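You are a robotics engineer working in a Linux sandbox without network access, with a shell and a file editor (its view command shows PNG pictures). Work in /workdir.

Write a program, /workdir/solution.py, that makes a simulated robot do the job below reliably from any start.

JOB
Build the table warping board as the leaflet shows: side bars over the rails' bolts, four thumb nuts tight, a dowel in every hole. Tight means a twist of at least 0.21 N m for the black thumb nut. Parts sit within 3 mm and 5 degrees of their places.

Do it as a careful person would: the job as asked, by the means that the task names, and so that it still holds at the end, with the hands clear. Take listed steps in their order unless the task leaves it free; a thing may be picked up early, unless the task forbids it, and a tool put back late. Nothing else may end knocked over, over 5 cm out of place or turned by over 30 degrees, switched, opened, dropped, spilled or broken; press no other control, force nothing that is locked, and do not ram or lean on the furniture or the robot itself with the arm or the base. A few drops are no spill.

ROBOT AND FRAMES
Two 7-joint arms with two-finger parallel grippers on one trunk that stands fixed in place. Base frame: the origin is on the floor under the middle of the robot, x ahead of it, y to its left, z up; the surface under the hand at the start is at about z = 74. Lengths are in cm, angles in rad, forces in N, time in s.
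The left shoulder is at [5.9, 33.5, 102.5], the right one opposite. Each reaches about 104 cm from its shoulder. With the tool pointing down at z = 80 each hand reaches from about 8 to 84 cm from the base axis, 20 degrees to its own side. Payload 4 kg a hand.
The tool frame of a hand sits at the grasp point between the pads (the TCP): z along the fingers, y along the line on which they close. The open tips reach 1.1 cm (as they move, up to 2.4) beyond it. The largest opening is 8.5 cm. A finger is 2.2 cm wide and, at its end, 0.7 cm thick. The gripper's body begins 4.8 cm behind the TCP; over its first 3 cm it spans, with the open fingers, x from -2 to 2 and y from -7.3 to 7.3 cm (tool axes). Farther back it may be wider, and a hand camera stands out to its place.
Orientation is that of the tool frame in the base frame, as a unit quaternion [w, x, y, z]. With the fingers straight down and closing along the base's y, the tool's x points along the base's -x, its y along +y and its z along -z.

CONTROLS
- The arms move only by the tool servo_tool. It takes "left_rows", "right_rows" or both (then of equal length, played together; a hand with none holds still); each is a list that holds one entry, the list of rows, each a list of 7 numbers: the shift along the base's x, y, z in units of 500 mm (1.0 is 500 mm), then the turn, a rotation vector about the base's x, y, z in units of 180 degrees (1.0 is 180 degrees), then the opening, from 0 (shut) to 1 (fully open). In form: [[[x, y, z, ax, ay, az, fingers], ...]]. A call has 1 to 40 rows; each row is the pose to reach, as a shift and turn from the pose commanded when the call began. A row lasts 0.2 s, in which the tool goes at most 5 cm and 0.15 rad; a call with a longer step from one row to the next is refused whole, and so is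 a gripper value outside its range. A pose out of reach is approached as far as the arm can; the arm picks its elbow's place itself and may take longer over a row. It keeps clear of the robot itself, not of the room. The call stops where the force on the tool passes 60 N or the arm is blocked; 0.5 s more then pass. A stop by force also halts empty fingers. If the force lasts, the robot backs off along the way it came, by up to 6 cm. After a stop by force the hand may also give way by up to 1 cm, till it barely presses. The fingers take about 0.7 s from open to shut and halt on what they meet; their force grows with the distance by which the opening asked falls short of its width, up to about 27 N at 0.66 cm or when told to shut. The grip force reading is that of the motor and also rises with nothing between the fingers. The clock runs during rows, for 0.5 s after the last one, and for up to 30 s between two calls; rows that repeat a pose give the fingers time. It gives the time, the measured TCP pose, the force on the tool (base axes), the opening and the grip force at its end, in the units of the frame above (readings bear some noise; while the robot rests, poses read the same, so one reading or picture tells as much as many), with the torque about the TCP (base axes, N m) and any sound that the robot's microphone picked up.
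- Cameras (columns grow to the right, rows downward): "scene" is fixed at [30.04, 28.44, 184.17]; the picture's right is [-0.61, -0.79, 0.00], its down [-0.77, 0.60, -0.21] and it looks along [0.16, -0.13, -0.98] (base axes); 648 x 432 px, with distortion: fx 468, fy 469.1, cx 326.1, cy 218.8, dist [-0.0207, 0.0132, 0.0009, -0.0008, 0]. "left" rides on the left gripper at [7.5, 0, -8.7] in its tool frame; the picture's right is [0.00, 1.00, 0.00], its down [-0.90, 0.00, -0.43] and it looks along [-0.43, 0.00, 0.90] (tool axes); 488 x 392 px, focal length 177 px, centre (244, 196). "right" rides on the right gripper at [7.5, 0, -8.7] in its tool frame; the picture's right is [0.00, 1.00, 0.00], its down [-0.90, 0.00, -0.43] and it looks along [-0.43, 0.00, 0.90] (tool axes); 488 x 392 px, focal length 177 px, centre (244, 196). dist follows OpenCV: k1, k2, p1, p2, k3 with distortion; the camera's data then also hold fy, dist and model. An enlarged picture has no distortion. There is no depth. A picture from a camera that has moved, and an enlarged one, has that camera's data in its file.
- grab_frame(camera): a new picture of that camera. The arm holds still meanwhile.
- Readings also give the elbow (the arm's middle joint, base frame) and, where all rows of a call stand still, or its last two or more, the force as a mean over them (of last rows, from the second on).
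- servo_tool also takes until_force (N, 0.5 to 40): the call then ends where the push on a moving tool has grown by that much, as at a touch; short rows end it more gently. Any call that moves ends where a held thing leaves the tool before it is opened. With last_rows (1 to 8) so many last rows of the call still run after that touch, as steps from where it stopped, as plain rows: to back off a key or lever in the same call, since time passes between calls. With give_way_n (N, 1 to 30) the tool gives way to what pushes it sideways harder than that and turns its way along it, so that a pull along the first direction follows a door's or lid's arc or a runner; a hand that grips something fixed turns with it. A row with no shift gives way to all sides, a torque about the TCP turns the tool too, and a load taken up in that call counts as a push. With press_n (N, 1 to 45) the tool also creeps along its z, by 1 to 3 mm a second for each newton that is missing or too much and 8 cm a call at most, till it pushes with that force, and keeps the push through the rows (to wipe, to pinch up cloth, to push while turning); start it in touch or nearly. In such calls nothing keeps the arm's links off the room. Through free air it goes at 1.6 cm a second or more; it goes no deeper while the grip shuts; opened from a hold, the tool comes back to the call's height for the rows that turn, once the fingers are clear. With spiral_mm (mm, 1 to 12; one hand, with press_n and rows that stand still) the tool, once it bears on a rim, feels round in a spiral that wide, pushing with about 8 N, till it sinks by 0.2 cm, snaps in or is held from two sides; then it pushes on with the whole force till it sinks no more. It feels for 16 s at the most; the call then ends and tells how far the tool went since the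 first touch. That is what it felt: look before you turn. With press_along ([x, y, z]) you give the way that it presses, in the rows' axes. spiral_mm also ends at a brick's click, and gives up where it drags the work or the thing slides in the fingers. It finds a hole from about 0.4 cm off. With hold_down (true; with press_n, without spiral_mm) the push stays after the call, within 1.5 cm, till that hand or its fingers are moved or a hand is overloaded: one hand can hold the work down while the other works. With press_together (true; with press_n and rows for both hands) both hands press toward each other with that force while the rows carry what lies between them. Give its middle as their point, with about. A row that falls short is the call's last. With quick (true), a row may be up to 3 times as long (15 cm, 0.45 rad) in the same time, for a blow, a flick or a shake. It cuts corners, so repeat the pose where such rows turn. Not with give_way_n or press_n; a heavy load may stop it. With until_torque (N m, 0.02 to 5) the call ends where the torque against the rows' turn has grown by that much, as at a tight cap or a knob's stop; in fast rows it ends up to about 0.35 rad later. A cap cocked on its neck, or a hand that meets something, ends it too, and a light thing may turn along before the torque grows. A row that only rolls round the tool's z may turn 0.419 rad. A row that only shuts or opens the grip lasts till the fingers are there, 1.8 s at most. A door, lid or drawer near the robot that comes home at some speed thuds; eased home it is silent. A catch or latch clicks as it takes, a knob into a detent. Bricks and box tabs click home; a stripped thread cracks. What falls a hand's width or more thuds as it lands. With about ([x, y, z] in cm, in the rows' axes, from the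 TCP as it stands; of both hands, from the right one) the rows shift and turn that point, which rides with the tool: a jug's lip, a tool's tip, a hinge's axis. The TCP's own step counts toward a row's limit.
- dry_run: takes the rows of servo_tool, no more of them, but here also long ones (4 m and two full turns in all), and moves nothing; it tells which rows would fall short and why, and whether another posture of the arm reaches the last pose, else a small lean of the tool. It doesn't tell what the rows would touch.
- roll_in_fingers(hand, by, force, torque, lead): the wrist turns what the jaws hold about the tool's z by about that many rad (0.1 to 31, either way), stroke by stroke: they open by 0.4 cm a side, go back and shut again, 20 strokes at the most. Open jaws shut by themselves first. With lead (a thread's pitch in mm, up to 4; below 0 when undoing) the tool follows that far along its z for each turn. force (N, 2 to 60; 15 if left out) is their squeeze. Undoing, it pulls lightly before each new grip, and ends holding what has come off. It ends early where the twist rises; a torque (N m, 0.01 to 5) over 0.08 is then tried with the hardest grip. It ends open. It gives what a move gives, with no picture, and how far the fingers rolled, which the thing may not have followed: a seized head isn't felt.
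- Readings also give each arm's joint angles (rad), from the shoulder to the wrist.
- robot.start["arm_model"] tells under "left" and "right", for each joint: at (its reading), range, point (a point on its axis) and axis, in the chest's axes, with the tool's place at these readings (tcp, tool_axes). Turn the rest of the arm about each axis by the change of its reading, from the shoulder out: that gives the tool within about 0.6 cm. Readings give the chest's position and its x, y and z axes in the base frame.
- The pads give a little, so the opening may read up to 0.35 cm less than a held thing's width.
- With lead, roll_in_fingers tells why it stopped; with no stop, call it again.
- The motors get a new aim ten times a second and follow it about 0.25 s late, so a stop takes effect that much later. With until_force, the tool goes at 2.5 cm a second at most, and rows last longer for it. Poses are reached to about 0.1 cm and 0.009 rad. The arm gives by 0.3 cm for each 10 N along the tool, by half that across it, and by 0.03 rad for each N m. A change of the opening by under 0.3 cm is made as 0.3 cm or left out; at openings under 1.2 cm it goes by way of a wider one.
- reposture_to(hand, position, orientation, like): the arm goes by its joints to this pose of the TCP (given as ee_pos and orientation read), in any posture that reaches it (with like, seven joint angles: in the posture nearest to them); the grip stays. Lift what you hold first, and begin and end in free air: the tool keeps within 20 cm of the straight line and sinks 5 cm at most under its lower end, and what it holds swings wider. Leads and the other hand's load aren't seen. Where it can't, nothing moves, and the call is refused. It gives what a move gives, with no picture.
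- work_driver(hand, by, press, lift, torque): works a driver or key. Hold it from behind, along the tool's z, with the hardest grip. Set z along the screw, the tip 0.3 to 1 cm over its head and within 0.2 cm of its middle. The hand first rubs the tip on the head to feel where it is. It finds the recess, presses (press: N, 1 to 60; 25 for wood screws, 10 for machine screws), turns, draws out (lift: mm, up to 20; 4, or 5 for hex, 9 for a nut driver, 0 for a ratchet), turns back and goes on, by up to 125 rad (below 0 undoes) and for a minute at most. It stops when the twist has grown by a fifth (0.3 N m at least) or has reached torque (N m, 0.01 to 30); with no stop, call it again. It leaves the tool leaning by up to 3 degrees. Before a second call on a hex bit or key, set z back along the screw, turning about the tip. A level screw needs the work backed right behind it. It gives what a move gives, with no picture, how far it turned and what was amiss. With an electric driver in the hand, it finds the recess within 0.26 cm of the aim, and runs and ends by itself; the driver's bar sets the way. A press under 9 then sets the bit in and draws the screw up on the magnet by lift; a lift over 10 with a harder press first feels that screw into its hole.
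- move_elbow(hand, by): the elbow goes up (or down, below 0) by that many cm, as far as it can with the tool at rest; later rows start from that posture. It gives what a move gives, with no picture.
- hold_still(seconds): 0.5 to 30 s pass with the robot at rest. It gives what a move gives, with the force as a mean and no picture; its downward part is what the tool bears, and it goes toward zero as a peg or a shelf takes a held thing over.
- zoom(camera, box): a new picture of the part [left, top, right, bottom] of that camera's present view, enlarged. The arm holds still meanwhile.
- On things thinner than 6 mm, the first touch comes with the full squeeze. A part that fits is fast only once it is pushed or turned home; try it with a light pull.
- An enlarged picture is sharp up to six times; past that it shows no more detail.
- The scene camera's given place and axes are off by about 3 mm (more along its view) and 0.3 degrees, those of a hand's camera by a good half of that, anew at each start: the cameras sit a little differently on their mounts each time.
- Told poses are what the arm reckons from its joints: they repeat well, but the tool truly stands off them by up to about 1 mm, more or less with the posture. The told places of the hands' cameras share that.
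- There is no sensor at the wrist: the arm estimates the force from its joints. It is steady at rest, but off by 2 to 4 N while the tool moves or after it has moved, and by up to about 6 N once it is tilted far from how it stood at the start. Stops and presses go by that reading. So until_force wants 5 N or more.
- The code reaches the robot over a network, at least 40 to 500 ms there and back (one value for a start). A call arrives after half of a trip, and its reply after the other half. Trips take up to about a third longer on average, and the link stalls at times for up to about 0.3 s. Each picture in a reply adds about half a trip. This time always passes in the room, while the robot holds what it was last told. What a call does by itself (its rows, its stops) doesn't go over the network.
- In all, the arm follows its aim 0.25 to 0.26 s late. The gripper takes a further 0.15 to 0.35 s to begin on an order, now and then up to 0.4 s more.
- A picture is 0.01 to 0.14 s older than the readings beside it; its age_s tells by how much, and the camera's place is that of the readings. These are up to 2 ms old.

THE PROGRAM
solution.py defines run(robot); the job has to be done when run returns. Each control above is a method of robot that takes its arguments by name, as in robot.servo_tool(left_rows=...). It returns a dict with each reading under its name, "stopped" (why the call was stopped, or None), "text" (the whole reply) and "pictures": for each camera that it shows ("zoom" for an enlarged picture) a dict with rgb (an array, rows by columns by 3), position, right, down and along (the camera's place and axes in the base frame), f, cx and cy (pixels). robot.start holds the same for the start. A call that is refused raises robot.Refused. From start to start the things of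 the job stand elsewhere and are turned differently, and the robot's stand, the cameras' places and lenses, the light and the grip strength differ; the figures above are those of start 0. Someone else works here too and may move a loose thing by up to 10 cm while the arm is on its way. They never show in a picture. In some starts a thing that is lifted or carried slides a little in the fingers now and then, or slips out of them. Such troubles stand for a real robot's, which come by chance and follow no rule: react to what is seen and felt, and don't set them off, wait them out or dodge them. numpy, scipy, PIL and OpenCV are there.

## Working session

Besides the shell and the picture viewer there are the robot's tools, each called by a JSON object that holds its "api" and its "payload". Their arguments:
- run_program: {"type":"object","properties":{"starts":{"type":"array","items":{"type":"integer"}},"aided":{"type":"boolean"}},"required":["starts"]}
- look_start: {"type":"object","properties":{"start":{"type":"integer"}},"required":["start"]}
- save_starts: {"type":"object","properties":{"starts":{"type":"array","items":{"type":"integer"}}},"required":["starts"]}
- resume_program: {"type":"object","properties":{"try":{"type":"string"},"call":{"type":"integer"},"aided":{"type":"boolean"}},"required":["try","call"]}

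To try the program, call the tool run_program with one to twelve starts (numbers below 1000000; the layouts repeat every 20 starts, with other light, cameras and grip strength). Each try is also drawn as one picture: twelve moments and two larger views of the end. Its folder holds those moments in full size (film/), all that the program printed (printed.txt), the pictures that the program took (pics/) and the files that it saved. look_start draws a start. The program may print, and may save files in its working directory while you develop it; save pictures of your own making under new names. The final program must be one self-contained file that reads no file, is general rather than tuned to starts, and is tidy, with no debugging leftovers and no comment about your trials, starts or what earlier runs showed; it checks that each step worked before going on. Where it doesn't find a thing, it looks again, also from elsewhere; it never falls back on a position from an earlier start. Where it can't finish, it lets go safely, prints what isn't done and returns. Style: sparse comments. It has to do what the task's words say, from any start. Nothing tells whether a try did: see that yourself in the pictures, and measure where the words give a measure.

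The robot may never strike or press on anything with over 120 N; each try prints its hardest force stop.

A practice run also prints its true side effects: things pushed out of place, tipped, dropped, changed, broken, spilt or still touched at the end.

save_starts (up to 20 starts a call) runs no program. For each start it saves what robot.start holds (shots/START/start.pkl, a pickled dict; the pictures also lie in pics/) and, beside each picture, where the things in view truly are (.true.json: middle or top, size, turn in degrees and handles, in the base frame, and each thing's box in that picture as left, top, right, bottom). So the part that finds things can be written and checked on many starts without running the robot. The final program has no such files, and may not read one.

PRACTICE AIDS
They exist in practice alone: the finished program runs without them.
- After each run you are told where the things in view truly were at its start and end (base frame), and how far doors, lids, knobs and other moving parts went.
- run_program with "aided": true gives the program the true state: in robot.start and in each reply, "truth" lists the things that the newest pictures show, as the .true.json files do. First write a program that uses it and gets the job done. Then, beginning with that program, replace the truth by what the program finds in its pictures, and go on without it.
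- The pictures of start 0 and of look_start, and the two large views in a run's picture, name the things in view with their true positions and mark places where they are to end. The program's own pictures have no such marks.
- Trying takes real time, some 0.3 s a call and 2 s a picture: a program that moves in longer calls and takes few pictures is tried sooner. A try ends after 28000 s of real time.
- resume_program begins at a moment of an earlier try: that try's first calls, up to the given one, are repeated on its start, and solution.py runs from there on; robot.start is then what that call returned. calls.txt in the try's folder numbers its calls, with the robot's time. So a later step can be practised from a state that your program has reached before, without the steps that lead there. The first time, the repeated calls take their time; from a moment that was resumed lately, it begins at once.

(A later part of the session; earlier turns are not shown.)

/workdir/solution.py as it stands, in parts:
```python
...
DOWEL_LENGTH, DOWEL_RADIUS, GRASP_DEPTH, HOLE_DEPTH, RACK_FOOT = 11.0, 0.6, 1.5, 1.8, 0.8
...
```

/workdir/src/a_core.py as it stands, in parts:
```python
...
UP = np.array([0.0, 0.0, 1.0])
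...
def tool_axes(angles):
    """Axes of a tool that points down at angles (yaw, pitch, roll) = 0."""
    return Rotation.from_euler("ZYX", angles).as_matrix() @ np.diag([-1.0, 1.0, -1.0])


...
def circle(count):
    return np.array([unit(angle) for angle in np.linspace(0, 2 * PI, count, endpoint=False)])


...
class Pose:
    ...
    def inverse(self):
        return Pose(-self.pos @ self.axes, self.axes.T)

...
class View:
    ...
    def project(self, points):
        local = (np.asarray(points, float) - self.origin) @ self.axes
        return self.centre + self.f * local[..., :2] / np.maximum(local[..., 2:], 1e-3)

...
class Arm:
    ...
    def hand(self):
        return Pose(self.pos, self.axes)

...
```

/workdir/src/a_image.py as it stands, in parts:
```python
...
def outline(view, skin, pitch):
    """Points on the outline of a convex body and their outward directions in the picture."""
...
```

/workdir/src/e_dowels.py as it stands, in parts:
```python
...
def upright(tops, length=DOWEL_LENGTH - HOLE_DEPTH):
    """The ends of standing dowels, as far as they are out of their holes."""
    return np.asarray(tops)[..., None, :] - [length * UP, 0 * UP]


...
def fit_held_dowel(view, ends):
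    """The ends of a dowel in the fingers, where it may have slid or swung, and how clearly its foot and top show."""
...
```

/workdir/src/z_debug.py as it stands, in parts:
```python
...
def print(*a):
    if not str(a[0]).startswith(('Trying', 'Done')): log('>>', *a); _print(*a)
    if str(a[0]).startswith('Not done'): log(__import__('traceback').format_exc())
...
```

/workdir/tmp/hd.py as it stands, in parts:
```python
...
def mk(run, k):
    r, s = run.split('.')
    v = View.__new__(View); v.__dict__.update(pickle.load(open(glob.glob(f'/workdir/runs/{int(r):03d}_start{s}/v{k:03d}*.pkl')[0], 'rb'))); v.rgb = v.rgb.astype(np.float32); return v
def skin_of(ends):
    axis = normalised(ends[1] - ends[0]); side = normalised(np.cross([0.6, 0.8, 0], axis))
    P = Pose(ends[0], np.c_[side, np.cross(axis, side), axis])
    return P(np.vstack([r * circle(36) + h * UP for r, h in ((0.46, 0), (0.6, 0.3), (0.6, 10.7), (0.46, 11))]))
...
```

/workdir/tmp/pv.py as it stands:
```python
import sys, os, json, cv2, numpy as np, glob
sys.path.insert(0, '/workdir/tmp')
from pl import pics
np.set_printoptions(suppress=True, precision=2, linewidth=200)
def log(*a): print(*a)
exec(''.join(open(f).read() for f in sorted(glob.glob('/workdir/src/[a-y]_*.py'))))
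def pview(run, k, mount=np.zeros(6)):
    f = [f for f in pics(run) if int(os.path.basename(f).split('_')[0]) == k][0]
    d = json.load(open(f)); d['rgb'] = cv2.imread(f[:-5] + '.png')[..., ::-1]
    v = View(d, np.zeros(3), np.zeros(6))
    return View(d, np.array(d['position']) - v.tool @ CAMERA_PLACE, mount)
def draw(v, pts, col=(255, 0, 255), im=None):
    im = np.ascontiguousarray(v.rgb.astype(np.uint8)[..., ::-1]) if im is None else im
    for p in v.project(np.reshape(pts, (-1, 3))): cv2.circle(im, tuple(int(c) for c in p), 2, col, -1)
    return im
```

```bash
cd /workdir && cat src/g_bench.py src/h_frame.py src/k_run.py
```

```text
CLEAR_HEIGHT = 90.5
LOOKOUTS = np.array([(44, 45), (44, 15), (44, -20), (58, 45), (58, 15), (58, -20), (32, 15), (34, -16), (34, 50),
                     (44, 68), (44, -42)], float)
RACK_TOP = TABLE + RACK_FOOT + DOWEL_LENGTH


class Bench:
    """The two arms and what is known of the things on the table."""

    def __init__(self, robot):
        self.robot = robot
        self.arms = self.left, self.right = Arm(robot, "left"), Arm(robot, "right")
        self.left.partner, self.right.partner = self.right, self.left
        self.beams = {}
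        self.rack, self.rack_body = np.zeros((0, 3)), np.zeros((0, 3))
        self.standing, self.nuts, self.backdrop = np.zeros((0, 3)), np.zeros((0, 4)), np.zeros((0, 4))

    def attempt(self, step, recover, tries):
        """Runs a step until it goes through; a fit that has nothing to go by (ValueError) is a setback too."""
        for count in range(tries):
            try:
                if count:
                    recover()
                return step()
            except (Trouble, ValueError, self.robot.Refused) as setback:
                log("TROUBLE", setback, *([] if isinstance(setback, Trouble) else [__import__("traceback").format_exc()]))
                if count == tries - 1:
                    raise
                print(f"Trying again: {setback}.")

    @property
    def middle(self):
        return self.beams["head"] * MIDDLE

    def over_frame(self, points, margin=0.0):
        return np.all(np.abs(self.middle.inverse()(points))[:, :2] < np.add([18, 14], margin), 1)

    def nearest_arm(self, point):
        return max(self.arms, key=lambda arm: min(arm.reach_margin(point), 6) + 2 * arm.calibrated
                   - 0.01 * apart(arm.pos, point))

    def lookout(self, place):
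        """Takes a hand high over a place, or as near to that as it gets."""
        arm = self.left if place[1] > 0 else self.right
        arm.travel(arm.pose(at_height(place, 108), PI), 100, opening=FULL_OPENING)
        return arm

    def lookouts(self, near):
        """Takes a hand to one lookout after the other, the nearest first."""
        for place in LOOKOUTS[np.argsort(apart(LOOKOUTS, near))]:
            yield self.lookout(place)

    def let_go(self):
        """Sets down whatever the hands hold and takes them up."""
        for arm in self.arms:
            if arm.holds:
                arm.move(rest=5)
            if arm.holds:
                arm.lower(TABLE + 2.7, speed=2.5)
                arm.grip(arm.width + 1.2)
            if arm.pos[2] < CLEAR_HEIGHT:
                arm.rise(CLEAR_HEIGHT - arm.aim[2])

    def carry(self, arm, load, routes, skip=None):
        """Takes the load (points in the tool's frame) by the lowest of the routes, so that it could not fall far."""
        width, obstacles = arm.width, self.obstacles(skip)
        body = np.vstack([np.reshape(load, (-1, 3)), hand_skin(width) + tip_depth(width) * UP])
        for again in (False, True):
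            if again:
                arm.unwind()
            poses = min((low_route([arm.aim, *route], body, obstacles) for route in routes),
                        key=lambda poses: np.sum(poses[:, 2] - poses[:, 2].min() + 4)
                        + 100 * sum(not arm.at_ease(pose) for pose in poses))
            log("carry", len(poses), poses[:, 2].round(1).tolist())
            arrived = arm.follow(poses[:1], speed=5)
            arm.check_hold(width, "load")
            arrived = arrived and arm.follow(poses[1:], speed=12)
            arm.check_hold(width, "load")
            if arrived:
                return
            if arm.reply["stopped"] or skip:
                break
        raise Trouble("a load could not be brought along its way")

    def drag(self, arm, pose, stroke):
        """Sets the shut fingertips on top of a thing and draws it along."""
        arm.go(pose + [0, 0, 1.2, 0, 0, 0], CLEAR_HEIGHT, opening=0, speed=12)
        arm.lower(pose[2] - 1.0, speed=1.0)
        arm.rise(-0.2)
        arm.move(arm.aim[:3] + stroke, speed=2, until_force=20)
        arm.rise(3, speed=4)

    def pick_out(self, name, views):
        """The best match for a beam in the pictures that is not one of the other beams."""
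        shape = SHAPES[name]
        taken = [pose(SHAPES[other].spine()) for other, pose in self.beams.items() if other != name]
        found = [result for view in views for result in find_beams(view, shape, TABLE + BOARD / 2)]
        for score, pose in sorted(found, key=lambda result: -result[0]):
            spine = pose(shape.spine())[:, None]
            if score > 0.7 and all(np.median(apart(spine, other).min(1)) > 2 for other in taken):
                return pose
        return None

    def measure(self, arm, name, pose):
        """A beam's exact pose from close above, or None if it is not there."""
        shape = SHAPES[name]
        arm.go(arm.viewpoint(pose(THICK * UP), 16, arm.yaw_near(pose.pos, pose.yaw + PI / 2, PI)), CLEAR_HEIGHT)
        view = arm.look(pose(shape.corners), 2.0)
        covered = shape is not BAR and any(
            apart(bar(BAR.spine())[:, None], pose(shape.spine()[[0, -1]])).min() < 1.5
            for other, bar in self.beams.items() if other in BAR_PLACES)
        return fit_beam(view, shape, pose, covered)

    def locate(self, name):
        """Looks for a beam where it was last seen, then all around."""
        last = self.beams.get(name)
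        pose = last and self.measure(self.left, name, last)
        lookouts = self.lookouts(last.pos if last else LOOKOUTS[0])
        while pose is None:
            arm = next(lookouts, None)
            if arm is None:
                raise Trouble(f"the {SHAPES[name].name} is nowhere to be seen")
            guess = self.pick_out(name, [arm.look()])
            pose = guess and self.measure(self.left, name, guess)
        log("located", name, pose.pos.round(3).tolist(), np.degrees(pose.yaw).round(2), round(pose.tilt, 3))
        self.beams[name] = pose
        return pose

    def view_frame(self, arm, margin=1.5):
        middle = self.middle
        yaw = arm.yaw_near(middle.pos, middle.yaw + PI / 2, PI)
        arm.go(arm.viewpoint(middle(THICK * UP), 27, yaw, 3.5), CLEAR_HEIGHT, opening=FULL_OPENING)
        return arm.look(middle([[x, y, THICK] for x in (-18, 18) for y in (-14, 14)]), margin)

    def measure_frame(self, view, bars):
        """Measures the rails and these bars against each other in one picture; tells whether all were there."""
        names, poses, found = ("head", "foot", *bars), {}, True
        for name in names:
            shape, pose = SHAPES[name], self.beams[name]
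            pose = best_near(view, shape, Pose.flat(at_height(pose.pos, TABLE), pose.yaw))
            poses[name], inliers = fit_edges(view, shape, pose, LEVEL, shape.uppermost if bars else None)
            found &= borne_out(shape, inliers) and abs(poses[name].pos[2] - TABLE) < 0.45
        if found:
            level = np.mean([poses[name].pos[2] for name in bars or names])
            for name, pose in poses.items():
                self.beams[name] = fit_edges(view, SHAPES[name], Pose.flat(at_height(pose.pos, level), pose.yaw),
                                             ON_TABLE, SHAPES[name].uppermost, (0.15, 0.1))[0]
        log("frame", found, self.beams["head"].pos.round(2).tolist(), np.degrees(self.beams["head"].yaw).round(2), *[(name, (self.beams["head"].inverse() * self.beams[name]).pos[:2].round(2).tolist(), float(np.degrees(wrap(self.beams[name].yaw - self.beams["head"].yaw, PI / 2)).round(2))) for name in names[1:]])
        return found

    def follow_frame(self):
        """Finds the joined frame anew, close to where it was or else farther off; gives the picture."""
        arm, searches = self.nearest_arm(self.middle(30 * UP)), ((12.0, 0.8), (3.0, 0.3), (0.6, 0.15))
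        for margin, first in ((1.5, 1), (13, 0)):
            view, pose = self.view_frame(arm, margin), self.middle
            for reach, step in searches[first:]:
                pose = best_near(view, FRAME, pose, reach, step)
            pose, inliers = fit_edges(view, FRAME, pose, reaches=(0.3, 0.2))
            log("follow", first, pose.pos, np.degrees(pose.yaw).round(2), inliers[FRAME.groups < 0].mean())
            if inliers[FRAME.groups < 0].mean() > 0.65 and abs(pose.pos[2] - TABLE) < 0.45:
                change = pose * self.middle.inverse()
                self.beams.update({name: change * beam for name, beam in self.beams.items()})
                return view
        raise Trouble("the frame is not where it was")

    def foot_errors(self):
        """How far the foot rail's bolts are off their places, along and across the head rail."""
        bolts = [[16, 0, 0], [-16, 0, 0]]
        return np.abs((self.beams["head"].inverse() * self.beams["foot"])(bolts) - FOOT_PLACE(bolts)).max(0)[:2]

    def survey(self):
        """Gets a first idea of where everything is; gives the pictures."""
        views = [View(arm.lens, arm.pos, arm.mount) for arm in self.arms]
        views += [self.lookout(place).look() for place in LOOKOUTS[2::-1]]
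        for name in SHAPES:
            pose = self.pick_out(name, views[3:])
            if pose is not None:
                self.beams[name] = pose
        return views

    def around(self, point, distance, half):
        """Pictures of a place from three sides."""
        arm, views = self.nearest_arm(point + distance * UP), []
        pose = arm.viewpoint(point, distance)
        for shift in ((0, 0, 0), (-8, 7, 0), (-8, -7, 0)):
            arm.travel(pose + np.r_[tool_axes((pose[3], 0, 0)) @ shift, 0, 0, 0], CLEAR_HEIGHT, opening=FULL_OPENING)
            views.append(arm.look(point, half))
        return views

    def scan_rack(self, centre):
        """Notes the dowels that stand around a place, apart from those in the frame."""
        for _ in range(5):
            centre = at_height(centre, RACK_TOP)
            tops = spot_standing_dowels(self.around(centre, 19, 14), centre, 16)
            if self.beams.get("foot") and len(self.standing):
                tops = tops[~self.over_frame(tops)]
            self.rack = tops[apart(tops, np.median(tops, 0)) < 15] if len(tops) else tops
            log("rack", len(self.rack), self.rack[:, :2].round(1).tolist())
            if not 0 < len(self.rack) < DOWEL_COUNT - len(self.standing) or apart(self.rack.mean(0), centre) < 1:
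                break
            centre = self.rack.mean(0)
        for a, b in itertools.combinations_with_replacement(self.rack, 2):
            if apart(a, b) < 7 and apart(self.rack_body, (a + b) / 2).min(initial=9) > 1:
                self.rack_body = np.vstack([self.rack_body, at_height((a + b) / 2, TABLE + 2.6)])

    def find_rack(self):
        """Looks for the rack where it was last seen, then all around."""
        last = self.rack_body.mean(0) if len(self.rack_body) else LOOKOUTS[2]
        for place in (last, *LOOKOUTS[np.argsort(apart(LOOKOUTS, last))]):
            self.scan_rack(place)
            if len(self.rack):
                return
        raise Trouble("no dowel is to be seen")

    def note_nut(self, top, score=2.0):
        """Keeps the place of what may be a loose nut and how much it looks like one."""
        self.nuts = np.vstack([self.nuts[apart(self.nuts, top) > 2], np.r_[top, score]])

    def spot_nuts(self, arm):
        """Notes what looks like a nut in enlarged pictures from where the hand is."""
        tall = self.backdrop[self.backdrop[:, 3] > TABLE + 6]
        for ahead, aside in itertools.product((11, -5), (-9, 9)):
            view = arm.look(at_height(arm.pos + [ahead, aside, 0], TABLE), 12)
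            for top, score in zip(*spot_nuts(view, TABLE + 1.8)):
                known = self.nuts[apart(self.nuts, top) <= 2, 3].max(initial=0.7)
                if score > known and top[0] > 20 and apart(tall, top).min(initial=9) > 1.5:
                    log("nut?", top, score)
                    self.note_nut(top, score)

    def obstacles(self, skip=None):
        """Everything known as upright cylinders."""
        parts = [self.dowels(), self.backdrop, cylinders(self.rack_body, 2.7),
                 cylinders(self.nuts[self.nuts[:, 3] > 0.85, :3] + 0.2 * UP, NUT_RADIUS + 0.2)]
        for name, pose in self.beams.items():
            if name != skip:
                parts.append(cylinders(pose(SHAPES[name].spine()), 2.1))
                if name not in BAR_PLACES:
                    parts.append(cylinders(pose([[x, 0, THICK + NUT_HEIGHT] for x in (-16, 16)]), NUT_RADIUS))
        return np.vstack(parts)

    def dowels(self):
        return cylinders(np.vstack([self.rack, self.standing]), DOWEL_RADIUS + 0.05)


class FrameWork:
    """Lays out the rails and sets the side bars over their bolts."""

    def __init__(self, bench):
        self.bench, self.arm, self.beams = bench, bench.left, bench.beams
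        self.site, self.unfinished = None, None
        self.laid, self.homes, self.trim = [], {}, np.zeros(3)

    def build(self):
        bench = self.bench
        ground = Ground(TABLE)
        for view in bench.survey():
            ground.add(view)
        bench.find_rack()
        bench.spot_nuts(bench.lookout(bench.rack.mean(0) - [8, 0, 0]))
        bench.attempt(lambda: calibrate(self.arm, bench.locate("right"), CLEAR_HEIGHT), bench.let_go, 3)
        head = bench.locate("head")
        self.site = choose_site(ground, head, bench.rack, bench.arms)
        log("site", self.site.pos, np.degrees(self.site.yaw))
        if "left" in self.beams and self.beams["left"].pos[1] < self.beams["right"].pos[1]:
            self.beams.update(left=self.beams["right"], right=self.beams["left"])
        for _ in range(16):
            if bench.attempt(self.advance, bench.let_go, 8):
                bench.backdrop = ground.backdrop(head, self.site.pos[0] + 4)
                return
        raise Trouble("the frame does not come together")

    def advance(self):
        """Does the next thing that the frame lacks; tells whether it is complete."""
        bench = self.bench
        if self.unfinished:
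            bench.locate(self.unfinished[0])
            self.shift(*self.unfinished)
        in_place = "foot" in self.beams and bench.foot_errors().max() < 1
        if not (in_place and bench.measure_frame(bench.view_frame(self.arm), self.laid)):
            for name in ("head", "foot", *self.laid):
                bench.locate(name)
        self.laid = [name for name in self.laid if self.seated(name)]
        loose = [name for name in BAR_PLACES if name not in self.laid]
        amiss = self.rail_amiss()
        if amiss:
            rails = np.vstack([self.beams[rail](HEAD.spine()) for rail in ("head", "foot")] + [amiss[1](HEAD.spine())])
            for name in loose:
                if name in self.homes and apart(bench.locate(name)(BAR.spine())[:, None], rails).min() < 4.5:
                    return self.shift(name, self.homes[name])
            return self.shift(*amiss)
        if loose:
            name = loose[0]
            self.homes.setdefault(name, bench.locate(name))
            first, second = self.bolts(name)
            self.shift(name, Pose.flat((first + second) / 2, np.arctan2(*(first - second)[1::-1])), True)
        return not loose

    def bolts(self, bar):
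        return np.array([self.beams[rail](BAR_PLACES[bar].pos * [1, 0, 0]) for rail in ("head", "foot")])

    def seated(self, bar):
        ends = self.beams[bar]([[-12, 0, 0], [12, 0, 0]])
        return apart(ends[:, None], self.bolts(bar)).min(0).max() < 0.3 and ends[:, 2].max() < TABLE + 0.6

    def rail_amiss(self):
        """A rail that is not in its place, with that place; None if both are."""
        head = self.beams["head"]
        if not self.laid and (apart(head(HEAD.corners), self.site(HEAD.corners)).max() > 0.7 or head.tilt > 0.012):
            return "head", self.site
        along, across = self.bench.foot_errors()
        if along < 0.15 and across < (0.08, 0.14, 0.25)[len(self.laid)]:
            return None
        if max(along, across) < 0.4 and not self.homes:
            self.trim -= 0.6 * ((head.inverse() * self.beams["foot"]).pos - FOOT_PLACE.pos) * [1, 1, 0]
        return "foot", head * FOOT_PLACE * Pose.flat(self.trim, 0)

    def shift(self, name, goal, over_bolts=False):
        """Takes a beam to its goal."""
        arm, shape, pose = self.arm, SHAPES[name], self.beams[name]
        self.unfinished = name, goal, over_bolts
        goals = [goal, goal * Pose.flat([0, 0, 0], PI)] if shape is BAR else [goal]
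        yaws = arm.yaw_near(pose.pos, pose.yaw, PI) + np.array([-PI, 0, PI])

        def strain(option):
            turn = wrap(option[1].yaw - pose.yaw) + option[2]
            ends = option[0] - arm.easy_yaw(pose.pos), option[0] + turn - arm.easy_yaw(goal.pos)
            return np.abs(ends).max() + 0.2 * abs(turn)

        yaw, goal, extra = min(itertools.product(yaws, goals, (0, -2 * PI, 2 * PI)), key=strain)
        held = self.pick(name, yaw)
        end = arm.pose_for(goal, held, yaw + wrap(goal.yaw - pose.yaw) + extra)
        if name == "foot" and self.laid:
            arm.go(end, speed=2)
        else:
            self.carry(name, held, end)
            held = arm.hand.inverse() * fit_held_beam(arm.look(arm.pos - UP, 9), shape, arm.hand * held)
            self.set_down(shape, goal, held, over_bolts)
        self.beams[name], self.unfinished = goal, None
        if over_bolts:
            self.laid.append(name)
        arm.grip(5.0)
        arm.rise(5)

    def pick(self, name, yaw):
        """Grips a beam by its middle, or near that where there is more room; gives its pose in the hand."""
        arm, shape, pose = self.arm, SHAPES[name], self.beams[name]
        pose = pose if pose.tilt > 0.02 else Pose.flat(pose.pos, pose.yaw)
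        axes = pose.axes @ tool_axes((PI * round(wrap(yaw - pose.yaw) / PI), 0, 0))
        angles, obstacles = tool_angles(axes, yaw), self.bench.obstacles(skip=name)

        def worth(option):
            tips = pose([option[0], 0, 0.85])
            reach = arm.reach_margin(tips + tip_depth(4) * UP, angles)
            return min(clearance(hand_skin(option[1]), tips, angles, obstacles), reach, 0.3) - 0.02 * abs(option[0])

        offset, opening = max(itertools.product((0, 2, -2, 4, -4, 6, -6), (5.6, 4.7)), key=worth)
        tips = pose([offset, 0, 0.85])
        grasp = tips - tip_depth(4) * axes[:, 2]
        arm.go(np.r_[grasp - 3 * axes[:, 2], angles], CLEAR_HEIGHT, opening=opening)
        if not shows(arm.look(tips, 9), shape, pose):
            raise Trouble(f"the {shape.name} has moved")
        if arm.lower(grasp, speed=2.5, force=8) > 0.4:
            raise Trouble(f"something is in the way at the {shape.name}")
        arm.grip(0)
        arm.check_hold(4.0, shape.name)
        held = arm.hand.inverse() * pose
        return Pose(held.pos * [1, 0, 1], np.round(held.axes))

    def carry(self, name, held, end):
        """Carries a beam to above its goal, and turns it where the frame leaves room."""
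        arm, shape = self.arm, SHAPES[name]
        start, legs = np.r_[arm.aim[:4], 0, 0], []
        turning = abs(end[3] - start[3]) > 0.7
        if turning or abs(end[1] - start[1]) > 15:
            x, y = (self.site([0, -16, 0]) if turning else end)[:2]
            legs = [np.r_[x, start[1:]], np.r_[x, y, start[2:]], np.r_[x, y, end[2:]]]
        along = np.arange(-shape.length / 2, shape.length / 2 + 0.1)
        try:
            self.bench.carry(arm, held([(x, y, 0) for x in along for y in (-2, 2)]), [[start, *legs, end]], name)
        finally:
            self.beams[name] = Pose.flat(at_height(arm.hand(held.pos), TABLE), (arm.hand * held).yaw)

    def set_down(self, shape, goal, held, over_bolts):
        arm = self.arm
        target = arm.pose_for(goal, held)
        hover = 0.4 + (BOLT_TOP - LAP) * over_bolts
        arm.settle(target + [0, 0, hover, 0, 0, 0], held(shape.spine()[[0, -1]]), 0.05, speed=6)
        arm.lower(target[2] - 0.3, speed=1.2)
        log("down", arm.pos[2] - target[2])
        for _ in range(2):
            if over_bolts and arm.pos[2] > target[2] + 0.4:
                arm.move(press_n=10, spiral_mm=3, rest=2)
                log("spiral", arm.pos[2] - target[2])


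def run(robot):
    bench = Bench(robot)
    steps = (("the frame", FrameWork(bench).build), ("the thumb nuts", NutWork(bench).fit_all),
             ("the dowels", DowelWork(bench).fill_all))
    for index, (name, step) in enumerate(steps):
        try:
            step()
        except Exception as trouble:
            print(f"Not done: {', '.join(name for name, _ in steps[index:])} ({trouble}).")
            break
        print(f"Done: {name}.")
    for step in (bench.let_go, bench.left.park, bench.right.park):
        try:
            step()
        except (Trouble, robot.Refused) as trouble:
            print(f"Not done: clearing the hands away ({trouble}).")
```

```bash
cd /workdir && cat src/i_nuts.py; cat tmp/hd2.py
```

```text
NUT_WIDTH, NUT_LEAD, NUT_TURNS = 2.68, 0.1, 42.0
NUT_TORQUES = (0.33, 0.29, 0.26)
NUT_BODY = np.vstack([NUT_RADIUS * circle(8) - depth * UP for depth in (0, NUT_HEIGHT)])
# How far the fingertips go past the middle of a nut, and how far they are shifted upward along their width.
BITES = ((0.55, 0), (0.3, 0), (0.12, 0), (0.12, 0.3), (0.08, 0.6))
# A nut let go at the first five of these tilts settles upright, at the next four on its edge, at the last upside down.
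RELAY_TILTS = np.array([0, 3, -3, 5, -5, 10, -10, 12, -12, 20]) * PI / 20
# The pitch is that of the hand against the nut, the gap that between the hand and other things.
NutGrasp = namedtuple("NutGrasp", "arm opening pose pitch gap")


class NutWork:
    """Sets the thumb nuts on the bolts and runs them tight."""

    def __init__(self, bench):
        self.bench, self.beams = bench, bench.beams
        self.brought, self.threaded, self.blocked = set(), set(), []
        self.skins = {opening: hand_skin(opening) for opening in (4.2, 3.4)}

    def fit_all(self):
        bench = self.bench
        bench.attempt(lambda: calibrate(bench.right, bench.locate("right"), CLEAR_HEIGHT), bench.let_go, 3)
        bench.find_rack()
        for bolt in BOLTS:
            bench.attempt(lambda: self.fit(bolt), self.recover, 8)

    def recover(self):
        """Looks for the nut where the lower hand is."""
        place = min(self.bench.arms, key=lambda arm: arm.pos[2]).pos
        self.bench.let_go()
        self.bench.spot_nuts(self.bench.lookout(np.maximum(place - [3, 0, 0], [32, -40, 0])))

    def follow_beams(self):
        self.bench.measure_frame(self.bench.follow_frame(), BAR_PLACES)

    def fit(self, bolt):
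        self.follow_beams()
        for _ in range(8):
            if bolt not in self.brought:
                self.bring(bolt)
        self.tighten(bolt)
        for _ in range(3):
            if len(self.brought) > 1 or self.square(bolt):
                break

    def bolt_point(self, bolt):
        """Where a bolt passes the upper face of its bar."""
        rail, bar = bolt
        on_rail = self.beams[rail](bolt_place("head", bar))
        on_bar = self.beams[bar]([12 * np.sign(self.beams[bar].inverse()(on_rail)[0]), 0, THICK])
        return at_height(on_bar + np.clip(on_rail - on_bar, -0.1, 0.1) / 2, TABLE + THICK)

    def examine(self, arm, point, level=False):
        """The pose of the nut near a point, from two pictures; None if there is no nut."""
        arm.go(arm.viewpoint(point, 15.5, ahead=5.5), CLEAR_HEIGHT, opening=FULL_OPENING)
        views = [arm.look(point, 4.5)]
        spots = spots_near(views[0], point)
        nut, share = max((fit_nut(views, Pose.flat(top, 0), 0.5, 0.05) for top in spots), key=lambda fit: fit[1])
        log("nut 1", nut.pos, round(share, 2))
        if share < 0.55 and len(spots) == 1:
            return None
        eye = views[0].origin - arm.pos
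        places = [at_height(nut.pos - eye + way, arm.aim[2]) for way in 7.5 * circle(8)]
        places = [place for place in places if arm.reach_margin(place, arm.aim[3:]) > 0] or [arm.aim[:3]]

        def worth(place):
            sight = np.linspace(nut.pos, (nut.pos + place + eye) / 2, 6)
            return apart(sight[:, None], self.bench.dowels()).min(initial=3) + 0.5 * min(apart(place, arm.pos), 8)

        arm.move(max(places, key=worth))
        views.append(arm.look(nut.pos, 3.0))
        nut, share = fit_nut(views, nut, 0.5, 0.01) if level else fit_loose_nut(views, nut.pos)
        log("nut 2", nut(NUT_MIDDLE), round(np.arccos(nut.axes[2, 2].clip(-1, 1)), 3), round(share, 2))
        return nut if share > (0.58 if level else 0.68) and nut(NUT_MIDDLE)[2] > TABLE + 0.1 else None

    def loose_nuts(self, bolt):
        """Finds nuts one by one: the plain ones first, of those any on the frame, then what lies well for this bolt."""
        bench = self.bench
        places = bench.lookouts(bench.rack.mean(0) - [8, 0, 0])
        fitted = np.reshape([self.bolt_point(other) for other in self.brought], (-1, 3))
        passed, missing = fitted, len(BOLTS) - len(fitted)
        while missing:
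            spots = bench.nuts[apart(bench.nuts[:, None], passed).min(1, initial=9) > 2]
            if len(spots):
                far = apart(spots, bench.left.shoulder) * (1 if bolt[1] == "right" else -1)
                worth = far + 100 * bench.over_frame(spots[:, :3], 3) + 1000 * np.minimum(spots[:, 3], 1.15)
                point = spots[np.argmax(worth), :3]
                passed, bench.nuts = np.vstack([passed, point]), bench.nuts[apart(bench.nuts, point) > 0]
                arm = bench.nearest_arm(at_height(point, CLEAR_HEIGHT))
                nut = self.examine(arm, point)
                if nut is not None and apart(fitted, nut.pos).min(initial=9) > 1:
                    bench.note_nut(nut(NUT_MIDDLE) - NUT_MIDDLE)
                    passed, missing = np.vstack([passed, nut(NUT_MIDDLE)]), missing - 1
                    yield nut, self.surroundings(arm, nut(NUT_MIDDLE))
            elif (arm := next(places, None)) is not None:
                bench.spot_nuts(arm)
            else:
                return

    def surroundings(self, arm, middle):
        """The obstacles around a nut; what is not bare table is taken to be as high as the tray."""
        grid, known = plane_grid(at_height(middle, TABLE + BOARD), 5.0, 0.5), self.bench.obstacles()
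        raised = ~bare_table(arm.look(middle, 6.0), grid, 2.0) & (apart(grid, middle) > NUT_RADIUS + 0.5)
        return np.vstack([known[apart(known, middle) > 0.01], cylinders(grid[raised] - 0.25 * UP, 0.1)])

    def grasps(self, nut, obstacles):
        """The ways to take a nut across its rim, best first."""
        middle, options = nut(NUT_MIDDLE), []
        pitches, spins = np.arange(-20, 20) * PI / 20, np.arange(24) * PI / 12
        for pitch, spin, opening in itertools.product(pitches, spins, self.skins):
            axes, skin = nut.axes @ tool_axes((spin, pitch, 0)), self.skins[opening]
            if axes[2, 2] > -0.66 or abs(axes[2, 1]) > 0.5:
                continue
            for depth, shift in BITES:
                tips = middle + axes @ [shift * np.sign(axes[2, 0]), 0, depth]
                if (tips + skin @ axes.T)[:, 2].min() < TABLE + 0.1:
                    continue
                gap = clearance(skin, tips, tool_angles(axes, 0), obstacles)
                gap -= sum(apart(tips, other.pos) < 1.5 and abs(axes[:, 1] @ other.axes[:, 1]) > 0.9
                           for other in self.blocked)
                worth = (4 * min(gap, 0.5) + depth - shift + 0.2 * opening
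                         - 1.5 * abs(wrap(pitch, PI / 2)) - abs(axes[2, 1]))
                for arm in self.bench.arms:
                    pose = np.r_[tips - tip_depth(NUT_WIDTH) * axes[:, 2], tool_angles(axes, arm.easy_yaw(tips))]
                    if arm.can_work(pose, CLEAR_HEIGHT):
                        options.append((worth - arm.effort(pose), NutGrasp(arm, opening, pose, pitch, gap)))
                if gap > 0.5:
                    break
        return [grasp for _, grasp in sorted(options, key=lambda option: -option[0])]

    def landings(self, point, tilt, obstacles, arm, pitch):
        """The poses, easiest first, in which a hand can set a nut on a bolt (no tilt given) or on the table."""
        pitch, found = wrap(pitch + (tilt or 0)), []
        if abs(pitch) > (0.32 if tilt is None else 0.8):
            return found
        for yaw in arm.easy_yaw(point) + np.array(sorted(np.linspace(-2.1, 2.1, 15), key=abs)):
            angles, tips = (yaw, pitch, 0), [point + UP + back * unit(yaw) for back in (0, 2)]
            poses = [facing(at, tip_depth(NUT_WIDTH), angles, 0) for at in tips]
            if (all(arm.can_work(pose, CLEAR_HEIGHT) for pose in poses)
                    and all(clearance(self.skins[4.2], at, angles, obstacles) > 0.8 for at in tips)):
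                found.append(poses[0])
        return found

    def plan(self, bolt):
        """A nut and a way to take it to the bolt, or else into the frame, there to lie as nearly upright as may be."""
        relays = self.bench.middle([[6, 0, 0], [0, 3, 0], [-6, 0, 0]])
        goals = [(self.bolt_point(bolt), None)] + [(point, tilt) for tilt in RELAY_TILTS for point in relays]
        best, best_gap = None, -np.inf
        for nut, obstacles in self.loose_nuts(bolt):
            grasps = self.grasps(nut, obstacles)
            for point, tilt in goals:
                near = self.bench.dowels() if tilt is None else obstacles
                landings = functools.lru_cache(None)(functools.partial(self.landings, point, tilt, near))
                for grasp in grasps:
                    ends = landings(grasp.arm, grasp.pitch) if grasp.gap > best_gap else ()
                    end = next((end for end in ends if grasp.arm.can_turn(grasp.pose, end)), None)
                    if end is not None:
                        best, best_gap = (nut, obstacles, grasp, point, end[3], tilt), grasp.gap
                        if best_gap > 0.15:
                            return best
        if best is None:
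            raise Trouble("no thumb nut is to be seen within reach")
        return best

    def bring(self, bolt):
        nut, obstacles, grasp, point, yaw, tilt = self.plan(bolt)
        log("plan", grasp.arm.side, grasp.opening, grasp.pose[:3], np.degrees(grasp.pose[3:]).round(), round(grasp.pitch, 2), round(grasp.gap, 2), np.degrees(yaw).round(), point, tilt)
        if grasp.gap < -0.2:
            return self.drag(nut, obstacles)
        arm, held = grasp.arm, self.pick(nut, grasp)
        if tilt is None:
            self.put_on(arm, held, point, yaw)
            self.brought.add(bolt)
        else:
            goal = nut_pose(point, yaw, tilt)
            goal.pos[2] += TABLE - goal(NUT_BODY)[:, 2].min()
            end = arm.pose_for(goal, held, yaw)
            self.bench.carry(arm, held(NUT_BODY), detours(arm.aim, end))
            arm.lower(end[2] - 0.3)
            self.bench.note_nut(at_height(point, TABLE + NUT_HEIGHT))
        arm.grip(4.0)
        arm.rise(3)

    def drag(self, nut, obstacles):
        """Slides a nut toward more room."""
        middle, heights, skin, options = nut(NUT_MIDDLE), nut(NUT_BODY)[:, 2], hand_skin(0), []
        for way, yaw, arm in itertools.product(circle(16), np.arange(8) * PI / 8, self.bench.arms):
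            tips, angles = at_height(middle + 0.4 * way, heights.max()), (arm.yaw_near(middle, yaw, PI), 0, 0)
            pose = np.r_[tips + tip_depth(0) * UP, angles]
            if arm.can_work(pose, CLEAR_HEIGHT):
                gap = min(clearance(skin, tips + step * way, angles, obstacles, 0.1) for step in (0, 2, 4))
                room = room_at(at_height(middle, heights.min()) + np.outer([1, 2.5, 4], way), obstacles, 0)
                options.append((8 * min(gap, 0.3) + np.minimum(room, 3).sum() - arm.effort(pose), arm, pose, 4 * way))
        if not options:
            raise Trouble("a thumb nut cannot be got at")
        _, arm, pose, stroke = max(options, key=lambda option: option[0])
        log("drag nut", arm.side, pose, stroke)
        self.bench.drag(arm, pose, stroke)
        self.bench.nuts = self.bench.nuts[apart(self.bench.nuts, middle) > 1]
        self.bench.note_nut(middle - NUT_MIDDLE + 0.8 * stroke)

    def pick(self, nut, grasp):
        """Grips a nut; gives its pose in the hand."""
        arm, across = grasp.arm, tool_axes(grasp.pose[3:])[:, 1]
        back = np.r_[UP - across[2] * across, 0, 0, 0]
        arm.go(grasp.pose + 3 * back, CLEAR_HEIGHT, opening=grasp.opening, speed=12)
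        found, share = fit_nut([arm.look(nut.pos, 3.0)], nut, (0.4, 0.4, 0.05), 0.01)
        log("nut 3", found.pos - nut.pos, share)
        if share < 0.5:
            raise Trouble("the thumb nut has moved")
        pose = grasp.pose + np.r_[found.pos - nut.pos, 0, 0, 0]
        arm.go(pose + 1.6 * back, speed=6)
        if arm.lower(pose[:3], force=8) > 0.3:
            self.blocked.append(Pose(found(NUT_MIDDLE), arm.axes))
            raise Trouble("something is in the way at the thumb nut")
        arm.grip(0)
        arm.check_hold(NUT_WIDTH, "thumb nut")
        self.bench.nuts = self.bench.nuts[apart(self.bench.nuts, nut(NUT_MIDDLE)) > 1]
        return Pose(arm.hand.inverse()(found.pos) * [1, 0, 1], tool_axes((0, grasp.pitch, 0)).T)

    def put_on(self, arm, held, point, yaw):
        """Carries the nut in the fingers to a bolt and lowers it over the tip."""
        def above(gap, back):
            top = point + (BOLT_TOP - THICK + NUT_HEIGHT + gap) * UP + back * unit(yaw)
            return arm.pose_for(Pose.flat(top, yaw), held, yaw)

        def see():
            arm.check_hold(NUT_WIDTH, "thumb nut")
            view = arm.look([point, arm.hand(held.pos)], 2.5)
            nut, share = fit_held_nut(view, arm.hand * held)
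            log("in hand", (arm.hand * held).inverse()(nut.pos), round(nut.tilt, 3), round(share, 2), nut.pos - point)
            if share < 0.6:
                raise Trouble("the thumb nut cannot be made out in the fingers")
            return view, arm.hand.inverse() * nut

        def sunk():
            return arm.hand(held.pos)[2] < point[2] + BOLT_TOP - THICK + NUT_HEIGHT - 0.21

        self.bench.carry(arm, held(NUT_BODY), detours(arm.aim, above(1.2, 2.0)))
        for _ in range(3):
            arm.go(above(1.2, 2.0), speed=6)
            view, held = see()
            point, clear = fit_bolt(view, point)
            log("bolt", point, round(clear, 2))
            if clear < 0.5:
                raise Trouble("the bolt is not where it was")
            # The hand gives a little toward its camera as it presses.
            arm.settle(above(0.3, 0.04), [held(-NUT_HEIGHT * UP)], speed=6)
            arm.lower(above(-1.0, 0)[2], speed=1.0)
            log("nut down", arm.hand(held.pos)[2] - point[2] - 2.4)
            if not sunk():
                arm.move(press_n=8, spiral_mm=4, press_along=[0, 0, -1], rest=2)
                log("spiral", arm.hand(held.pos) - point - 2.4 * UP)
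            held = see()[1]
            if sunk() and arm.hand(held.pos)[2] > point[2] + NUT_HEIGHT + 0.1 and apart(arm.hand(held.pos), point) < 1:
                return
            arm.rise(1.5, speed=4)
        raise Trouble("the thumb nut does not go over its bolt")

    def nut_on_bolt(self, bolt):
        """The arm that serves a bolt, and the pose of the nut on it."""
        point = self.bolt_point(bolt) + 1.7 * UP
        arm = self.bench.nearest_arm(point + 1.4 * UP)
        nut = self.examine(arm, point, level=True)
        if nut is None or apart(nut.pos, point) > 1.1 or not -0.47 < nut.pos[2] - point[2] < 0.8:
            if bolt not in self.threaded:
                self.brought.discard(bolt)
            raise Trouble("the thumb nut is not on its bolt")
        log("on bolt", nut.pos - self.bolt_point(bolt))
        return arm, nut

    def over_nut(self, bolt):
        """Takes a hand down around the nut on a bolt; gives the arm and that pose."""
        arm, nut = self.nut_on_bolt(bolt)
        pose = arm.pose(nut.pos + (tip_depth(NUT_WIDTH) - 1.0) * UP, arm.easy_yaw(nut.pos) + 1.2)
        arm.go(pose + [0, 0, 1.8, 0, 0, 0], CLEAR_HEIGHT, opening=4.2, speed=12)
        if arm.lower(pose[2], force=8) > 0.3:
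            raise Trouble("something is in the way at a bolt")
        return arm, pose

    def run_down(self, arm, pose, slack):
        """Turns a nut with at most this slack until it has twice stood the twist; gives how often it did."""
        total, stops, slips = 0.0, 0, 0
        while stops < 2 and slips < 6:
            arm.go(pose - [0, 0, min(total, slack) * NUT_LEAD / (2 * PI), 0, 0, 0], opening=4.2)
            reply = self.bench.robot.roll_in_fingers(hand=arm.side, by=5.1, force=15, lead=10 * NUT_LEAD,
                                                     torque=NUT_TORQUES[min(slips, 2)])
            arm.read(reply, anew=True)
            arm.adopt()
            arm.opening = arm.width
            stop = reply["stopped"] or ""
            if stop and "twist" not in stop:
                raise Trouble(f"a thumb nut could not be turned ({stop})")
            total += abs(reply.get("fingers rolled", 0)) if stop else 5.1
            # A weak grip slips round a tight nut before the full twist is reached.
            slips += not stop and (stops > 0 or total > slack)
            stops += bool(stop)
            log("rolled", reply.get("fingers rolled"), round(total, 1), stops, slips, arm.pos - pose[:3])
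        arm.rise(3, opening=4.2)
        return stops

    def tighten(self, bolt):
        stops = self.run_down(*self.over_nut(bolt), NUT_TURNS)
        if stops:
            self.threaded.add(bolt)
        down = self.nut_on_bolt(bolt)[1].pos[2] < self.bolt_point(bolt)[2] + NUT_HEIGHT + 0.26
        if down:
            self.threaded.add(bolt)
        if bolt not in self.threaded:
            self.brought.discard(bolt)
        if stops < 2 or not down:
            raise Trouble("a thumb nut does not come tight")

    def square(self, bolt):
        """The first tight nut sets the frame's angles: if they are off, it is eased, moved and tightened again."""
        self.follow_beams()
        head = self.beams["head"]
        shear = head.inverse()(self.beams["foot"].pos)[0]
        if abs(shear) < 0.14:
            return True
        arm, pose = self.over_nut(bolt)
        arm.move(yaw=pose[3] - 1.2)
        arm.grip(0)
        arm.move(pose[:3] + 0.02 * UP, pose[3])
        pose[:3] += shear * head.axes[:, 0]
        arm.move(pose[:3], speed=1, rest=2)
        arm.grip(4.2)
        if self.run_down(arm, pose, 3.0) < 2:
            raise Trouble("a thumb nut does not come tight again")
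        return False
from hd import *
import time
def nums(s): return [float(x) for x in re.findall(r'-?\d+\.?\d*(?:e-?\d+)?', s)]
rows = []; t0 = time.time()
for f in sorted(glob.glob('/workdir/runs/03[129]*/log.txt') + glob.glob('/workdir/runs/04[1-9]*/log.txt')):
    r, s = re.search(r'(\d+)_start(\d+)', f).groups()
    if int(r) < int(sys.argv[1]): continue
    v = None; pitch = None
    for l in open(f):
        if l.startswith('  view'): v = int(l.split()[1])
        if l.startswith('DOWEL'): pitch = np.radians(nums(l)[4])
        if l.startswith('to stand') or l.startswith('to lie'): pitch = None
        if l.startswith('in hand') and l.count('[') == 3 and pitch is not None:
            vw = mk(f'{r}.{s}', v); hand = Pose(vw.tcp, vw.tool)
            held = upright(GRASP_DEPTH * UP, DOWEL_LENGTH) @ tool_axes((0, pitch, 0)) + 0.9 * UP
            ends, shown = fit_held_dowel(vw, hand(held))
            tr = [t for t in vw.truth or [] if 'dowel' in t['name']]
            tr = min(tr, key=lambda t: np.linalg.norm(t['centre'] - hand(held).mean(0))) if tr else None
            err = (ends.mean(0) - tr['centre']) @ vw.tool if tr else np.full(3, np.nan)
            tilt = np.degrees(np.arccos(abs(normalised(ends[1] - ends[0])[2])))
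            rows.append((f'{int(r)}.{s}:{v}', err, round(tilt, 1), tr and tr['tilt'], shown, hand.inverse()(ends) - held, np.array(nums(l)[:6]), round(pitch, 2)))
print(len(rows), time.time() - t0)
pickle.dump(rows, open('hd.pkl', 'wb'))
def show(r): print(r[0], 'err', r[1], 'tilt', r[2], r[3], 'shown', r[4], 'new', r[5][:, [0, 2]].ravel(), 'old', r[6][[0, 2, 3, 5]], r[7])
print('worst err'); [show(r) for r in sorted(rows, key=lambda r: -np.nan_to_num(np.linalg.norm(r[1])))[:14]]
print('low'); [show(r) for r in sorted(rows, key=lambda r: r[4].min())[:12]]
E = np.array([r[1] for r in rows if np.linalg.norm(r[1]) < 1]); print(E.mean(0), E.std(0), np.percentile([r[4] for r in rows], [5, 50], axis=0))
```

```bash
cd /workdir/tmp && nproc && cat hd.py | head -30 && timeout 560 python3 hd2.py 32
```

```text
2
import sys, glob, re, pickle
from pv import *
def mk(run, k):
    r, s = run.split('.')
    v = View.__new__(View); v.__dict__.update(pickle.load(open(glob.glob(f'/workdir/runs/{int(r):03d}_start{s}/v{k:03d}*.pkl')[0], 'rb'))); v.rgb = v.rgb.astype(np.float32); return v
def skin_of(ends):
    axis = normalised(ends[1] - ends[0]); side = normalised(np.cross([0.6, 0.8, 0], axis))
    P = Pose(ends[0], np.c_[side, np.cross(axis, side), axis])
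    return P(np.vstack([r * circle(36) + h * UP for r, h in ((0.46, 0), (0.6, 0.3), (0.6, 10.7), (0.46, 11))]))
if __name__ == '__main__':
    ims = []
    for k in (134, 170, 176):
        v = mk('41.302', k); hand = Pose(v.tcp, v.tool)
        held = upright(GRASP_DEPTH * UP, DOWEL_LENGTH) @ tool_axes((0, 0, 0)) + 0.9 * UP
        ends, shown = fit_dowel([v], hand(held), (0.12, 0.05, 0.6), (0.005, 0.06), v.tool[:, 1])
        print(held, hand.inverse()(ends), shown, [(t['centre'], t['tilt']) for t in v.truth if 'dowel' in t['name'] and apart(t['centre'], v.tcp) < 2], hand(held).mean(0))
        im = cv2.resize(np.clip(v.rgb * 1.6, 0, 255).astype(np.uint8)[..., ::-1], None, fx=2, fy=2)
        for e, c in ((hand(held), (255, 0, 255)), (ends, (0, 255, 0))):
            for p in v.project(outline(v, skin_of(e), 0.3)[0]): cv2.circle(im, tuple(int(2 * a) for a in p), 1, c, -1)
        ims.append(im[60:720, 320:660])
    cv2.imwrite('m.png', np.hstack(ims))
148 78.73860478401184
worst err
39.119:153 err [ 0.59 -1.17 -3.5 ] tilt 4.5 163 shown [0.4  0.53 0.4 ] new [-0.72 -1.21  0.11 -1.18] old [-0.42 -1.2   0.06 -1.19] 0.0
32.4:104 err [-0.72 -1.33 -3.14] tilt 7.0 16 shown [0.15 0.37 0.55] new [-1.19 -0.93  0.19 -0.84] old [-0.19 -0.88 -0.02 -0.88] 0.0
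32.17:182 err [-0.18 -1.31 -2.77] tilt 8.8 16 shown [0.31 0.5  0.44] new [-1.47 -0.39  0.24 -0.25] old [-3.45 -1.    0.35 -0.32] 0.0
32.4:134 err [-0.74 -0.64 -2.82] tilt 1.0 8 shown [-0.05  0.51  0.5 ] new [-0.09 -0.72  0.02 -0.72] old [-2.34 -1.38  0.37 -1.04] 0.0
32.17:155 err [-0.25 -0.79 -2.5 ] tilt 8.0 11 shown [0.31 0.48 0.41] new [-1.33 -0.31  0.21 -0.21] old [-2.71 -1.75  0.06 -1.39] 0.0
39.114:137 err [ 0.63 -0.02 -0.91] tilt 1.6 1 shown [0.97 0.51 0.83] new [-0.49 -0.81  0.08 -0.8 ] old [-0.12  0.09 -0.08  0.09] 0.0
39.114:135 err [ 0.58 -0.03 -0.82] tilt 3.0 0 shown [0.96 0.55 0.82] new [-0.51 -0.76  0.08 -0.75] old [-0.57 -0.45 -0.31 -0.45] 0.0
39.114:167 err [ 0.57  0.01 -0.75] tilt 2.4 179 shown [0.98 0.51 0.8 ] new [-0.44 -0.74  0.07 -0.73] old [-0.54 -0.38 -0.3  -0.38] 0.0
39.119:199 err [ 0.41  0.03 -0.79] tilt 1.6 0 shown [0.98 0.54 0.89] new [-0.29 -0.71  0.04 -0.71] old [-0.46 -0.36 -0.18 -0.36] 0.0
39.103:207 err [ 0.54 -0.05 -0.7 ] tilt 2.4 0 shown [0.94 0.55 0.87] new [-0.42 -0.72  0.06 -0.71] old [-0.53 -0.36 -0.32 -0.36] 0.0
39.103:452 err [ 0.47  0.08 -0.68] tilt 2.6 0 shown [0.95 0.59 0.87] new [-0.46 -0.68  0.07 -0.67] old [-0.5  -0.55 -0.14 -0.55] 0.0
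39.103:472 err [ 0.47 -0.03 -0.68] tilt 2.3 0 shown [0.88 0.54 0.93] new [-0.42 -0.5   0.06 -0.49] old [-0.49 -0.53 -0.07 -0.52] 0.0
39.103:464 err [ 0.42 -0.   -0.7 ] tilt 2.3 0 shown [0.93 0.55 0.88] new [-0.42 -0.67  0.07 -0.66] old [-0.5  -0.6  -0.12 -0.6 ] 0.0
41.302:140 err [-0.4   0.05  0.6 ] tilt 8.3 9 shown [0.94 0.8  0.86] new [-1.65 -0.24  0.26 -0.08] old [-0.5  -0.5   0.15 -0.46] 0.0
low
32.4:134 err [-0.74 -0.64 -2.82] tilt 1.0 8 shown [-0.05  0.51  0.5 ] new [-0.09 -0.72  0.02 -0.72] old [-2.34 -1.38  0.37 -1.04] 0.0
32.4:104 err [-0.72 -1.33 -3.14] tilt 7.0 16 shown [0.15 0.37 0.55] new [-1.19 -0.93  0.19 -0.84] old [-0.19 -0.88 -0.02 -0.88] 0.0
32.17:155 err [-0.25 -0.79 -2.5 ] tilt 8.0 11 shown [0.31 0.48 0.41] new [-1.33 -0.31  0.21 -0.21] old [-2.71 -1.75  0.06 -1.39] 0.0
32.17:182 err [-0.18 -1.31 -2.77] tilt 8.8 16 shown [0.31 0.5  0.44] new [-1.47 -0.39  0.24 -0.25] old [-3.45 -1.    0.35 -0.32] 0.0
39.119:153 err [ 0.59 -1.17 -3.5 ] tilt 4.5 163 shown [0.4  0.53 0.4 ] new [-0.72 -1.21  0.11 -1.18] old [-0.42 -1.2   0.06 -1.19] 0.0
39.114:137 err [ 0.63 -0.02 -0.91] tilt 1.6 1 shown [0.97 0.51 0.83] new [-0.49 -0.81  0.08 -0.8 ] old [-0.12  0.09 -0.08  0.09] 0.0
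39.114:167 err [ 0.57  0.01 -0.75] tilt 2.4 179 shown [0.98 0.51 0.8 ] new [-0.44 -0.74  0.07 -0.73] old [-0.54 -0.38 -0.3  -0.38] 0.0
39.103:472 err [ 0.47 -0.03 -0.68] tilt 2.3 0 shown [0.88 0.54 0.93] new [-0.42 -0.5   0.06 -0.49] old [-0.49 -0.53 -0.07 -0.52] 0.0
39.119:199 err [ 0.41  0.03 -0.79] tilt 1.6 0 shown [0.98 0.54 0.89] new [-0.29 -0.71  0.04 -0.71] old [-0.46 -0.36 -0.18 -0.36] 0.0
39.114:135 err [ 0.58 -0.03 -0.82] tilt 3.0 0 shown [0.96 0.55 0.82] new [-0.51 -0.76  0.08 -0.75] old [-0.57 -0.45 -0.31 -0.45] 0.0
39.103:464 err [ 0.42 -0.   -0.7 ] tilt 2.3 0 shown [0.93 0.55 0.88] new [-0.42 -0.67  0.07 -0.66] old [-0.5  -0.6  -0.12 -0.6 ] 0.0
39.103:207 err [ 0.54 -0.05 -0.7 ] tilt 2.4 0 shown [0.94 0.55 0.87] new [-0.42 -0.72  0.06 -0.71] old [-0.53 -0.36 -0.32 -0.36] 0.0
[-0.01 -0.01  0.01] [0.13 0.06 0.18] [[0.85 0.54 0.83]
 [0.94 0.74 0.92]]
```

```bash
cd /workdir/tmp && cat > hd3.py <<'EOF'
from hd import *
ims = []
for a in sys.argv[1:]:
    run, k = a.split(':'); v = mk(run, int(k)); hand = Pose(v.tcp, v.tool)
    held = upright(GRASP_DEPTH * UP, DOWEL_LENGTH) @ tool_axes((0, 0, 0)) + 0.9 * UP
    ends, shown = fit_held_dowel(v, hand(held))
    tr = min([t for t in v.truth if 'dowel' in t['name']], key=lambda t: np.linalg.norm(t['centre'] - hand(held).mean(0)))
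    print(a, hand.inverse()(ends), shown, hand.inverse()(tr['centre']), tr['tilt'], held.mean(0))
    im = cv2.resize(np.clip(v.rgb * 1.3, 0, 255).astype(np.uint8)[..., ::-1], None, fx=2, fy=2)
    im0 = im.copy()
    for e, c in ((hand(held), (255, 0, 255)), (ends, (0, 255, 0))):
        for p in v.project(outline(v, skin_of(e), 0.3)[0]): cv2.circle(im, tuple(int(2 * a) for a in p), 1, c, -1)
    ims += [im0[60:720, 360:620], im[60:720, 360:620]]
cv2.imwrite('m.png', np.hstack(ims))
EOF
python3 hd3.py 39.114:137 39.103:207 41.302:140
```

```text
39.114:137 [[-0.49  0.04  9.59]
 [ 0.08 -0.07 -1.4 ]] [0.97 0.51 0.83] [-0.83  0.01  5.  ] 1 [0.  0.  4.9]
39.103:207 [[-0.42 -0.02  9.68]
 [ 0.06 -0.05 -1.31]] [0.94 0.55 0.87] [-0.72  0.02  4.89] 0 [0.  0.  4.9]
41.302:140 [[-1.65  0.05 10.16]
 [ 0.26 -0.02 -0.68]] [0.94 0.8  0.86] [-0.3  -0.04  4.14] 9 [0.  0.  4.9]
```

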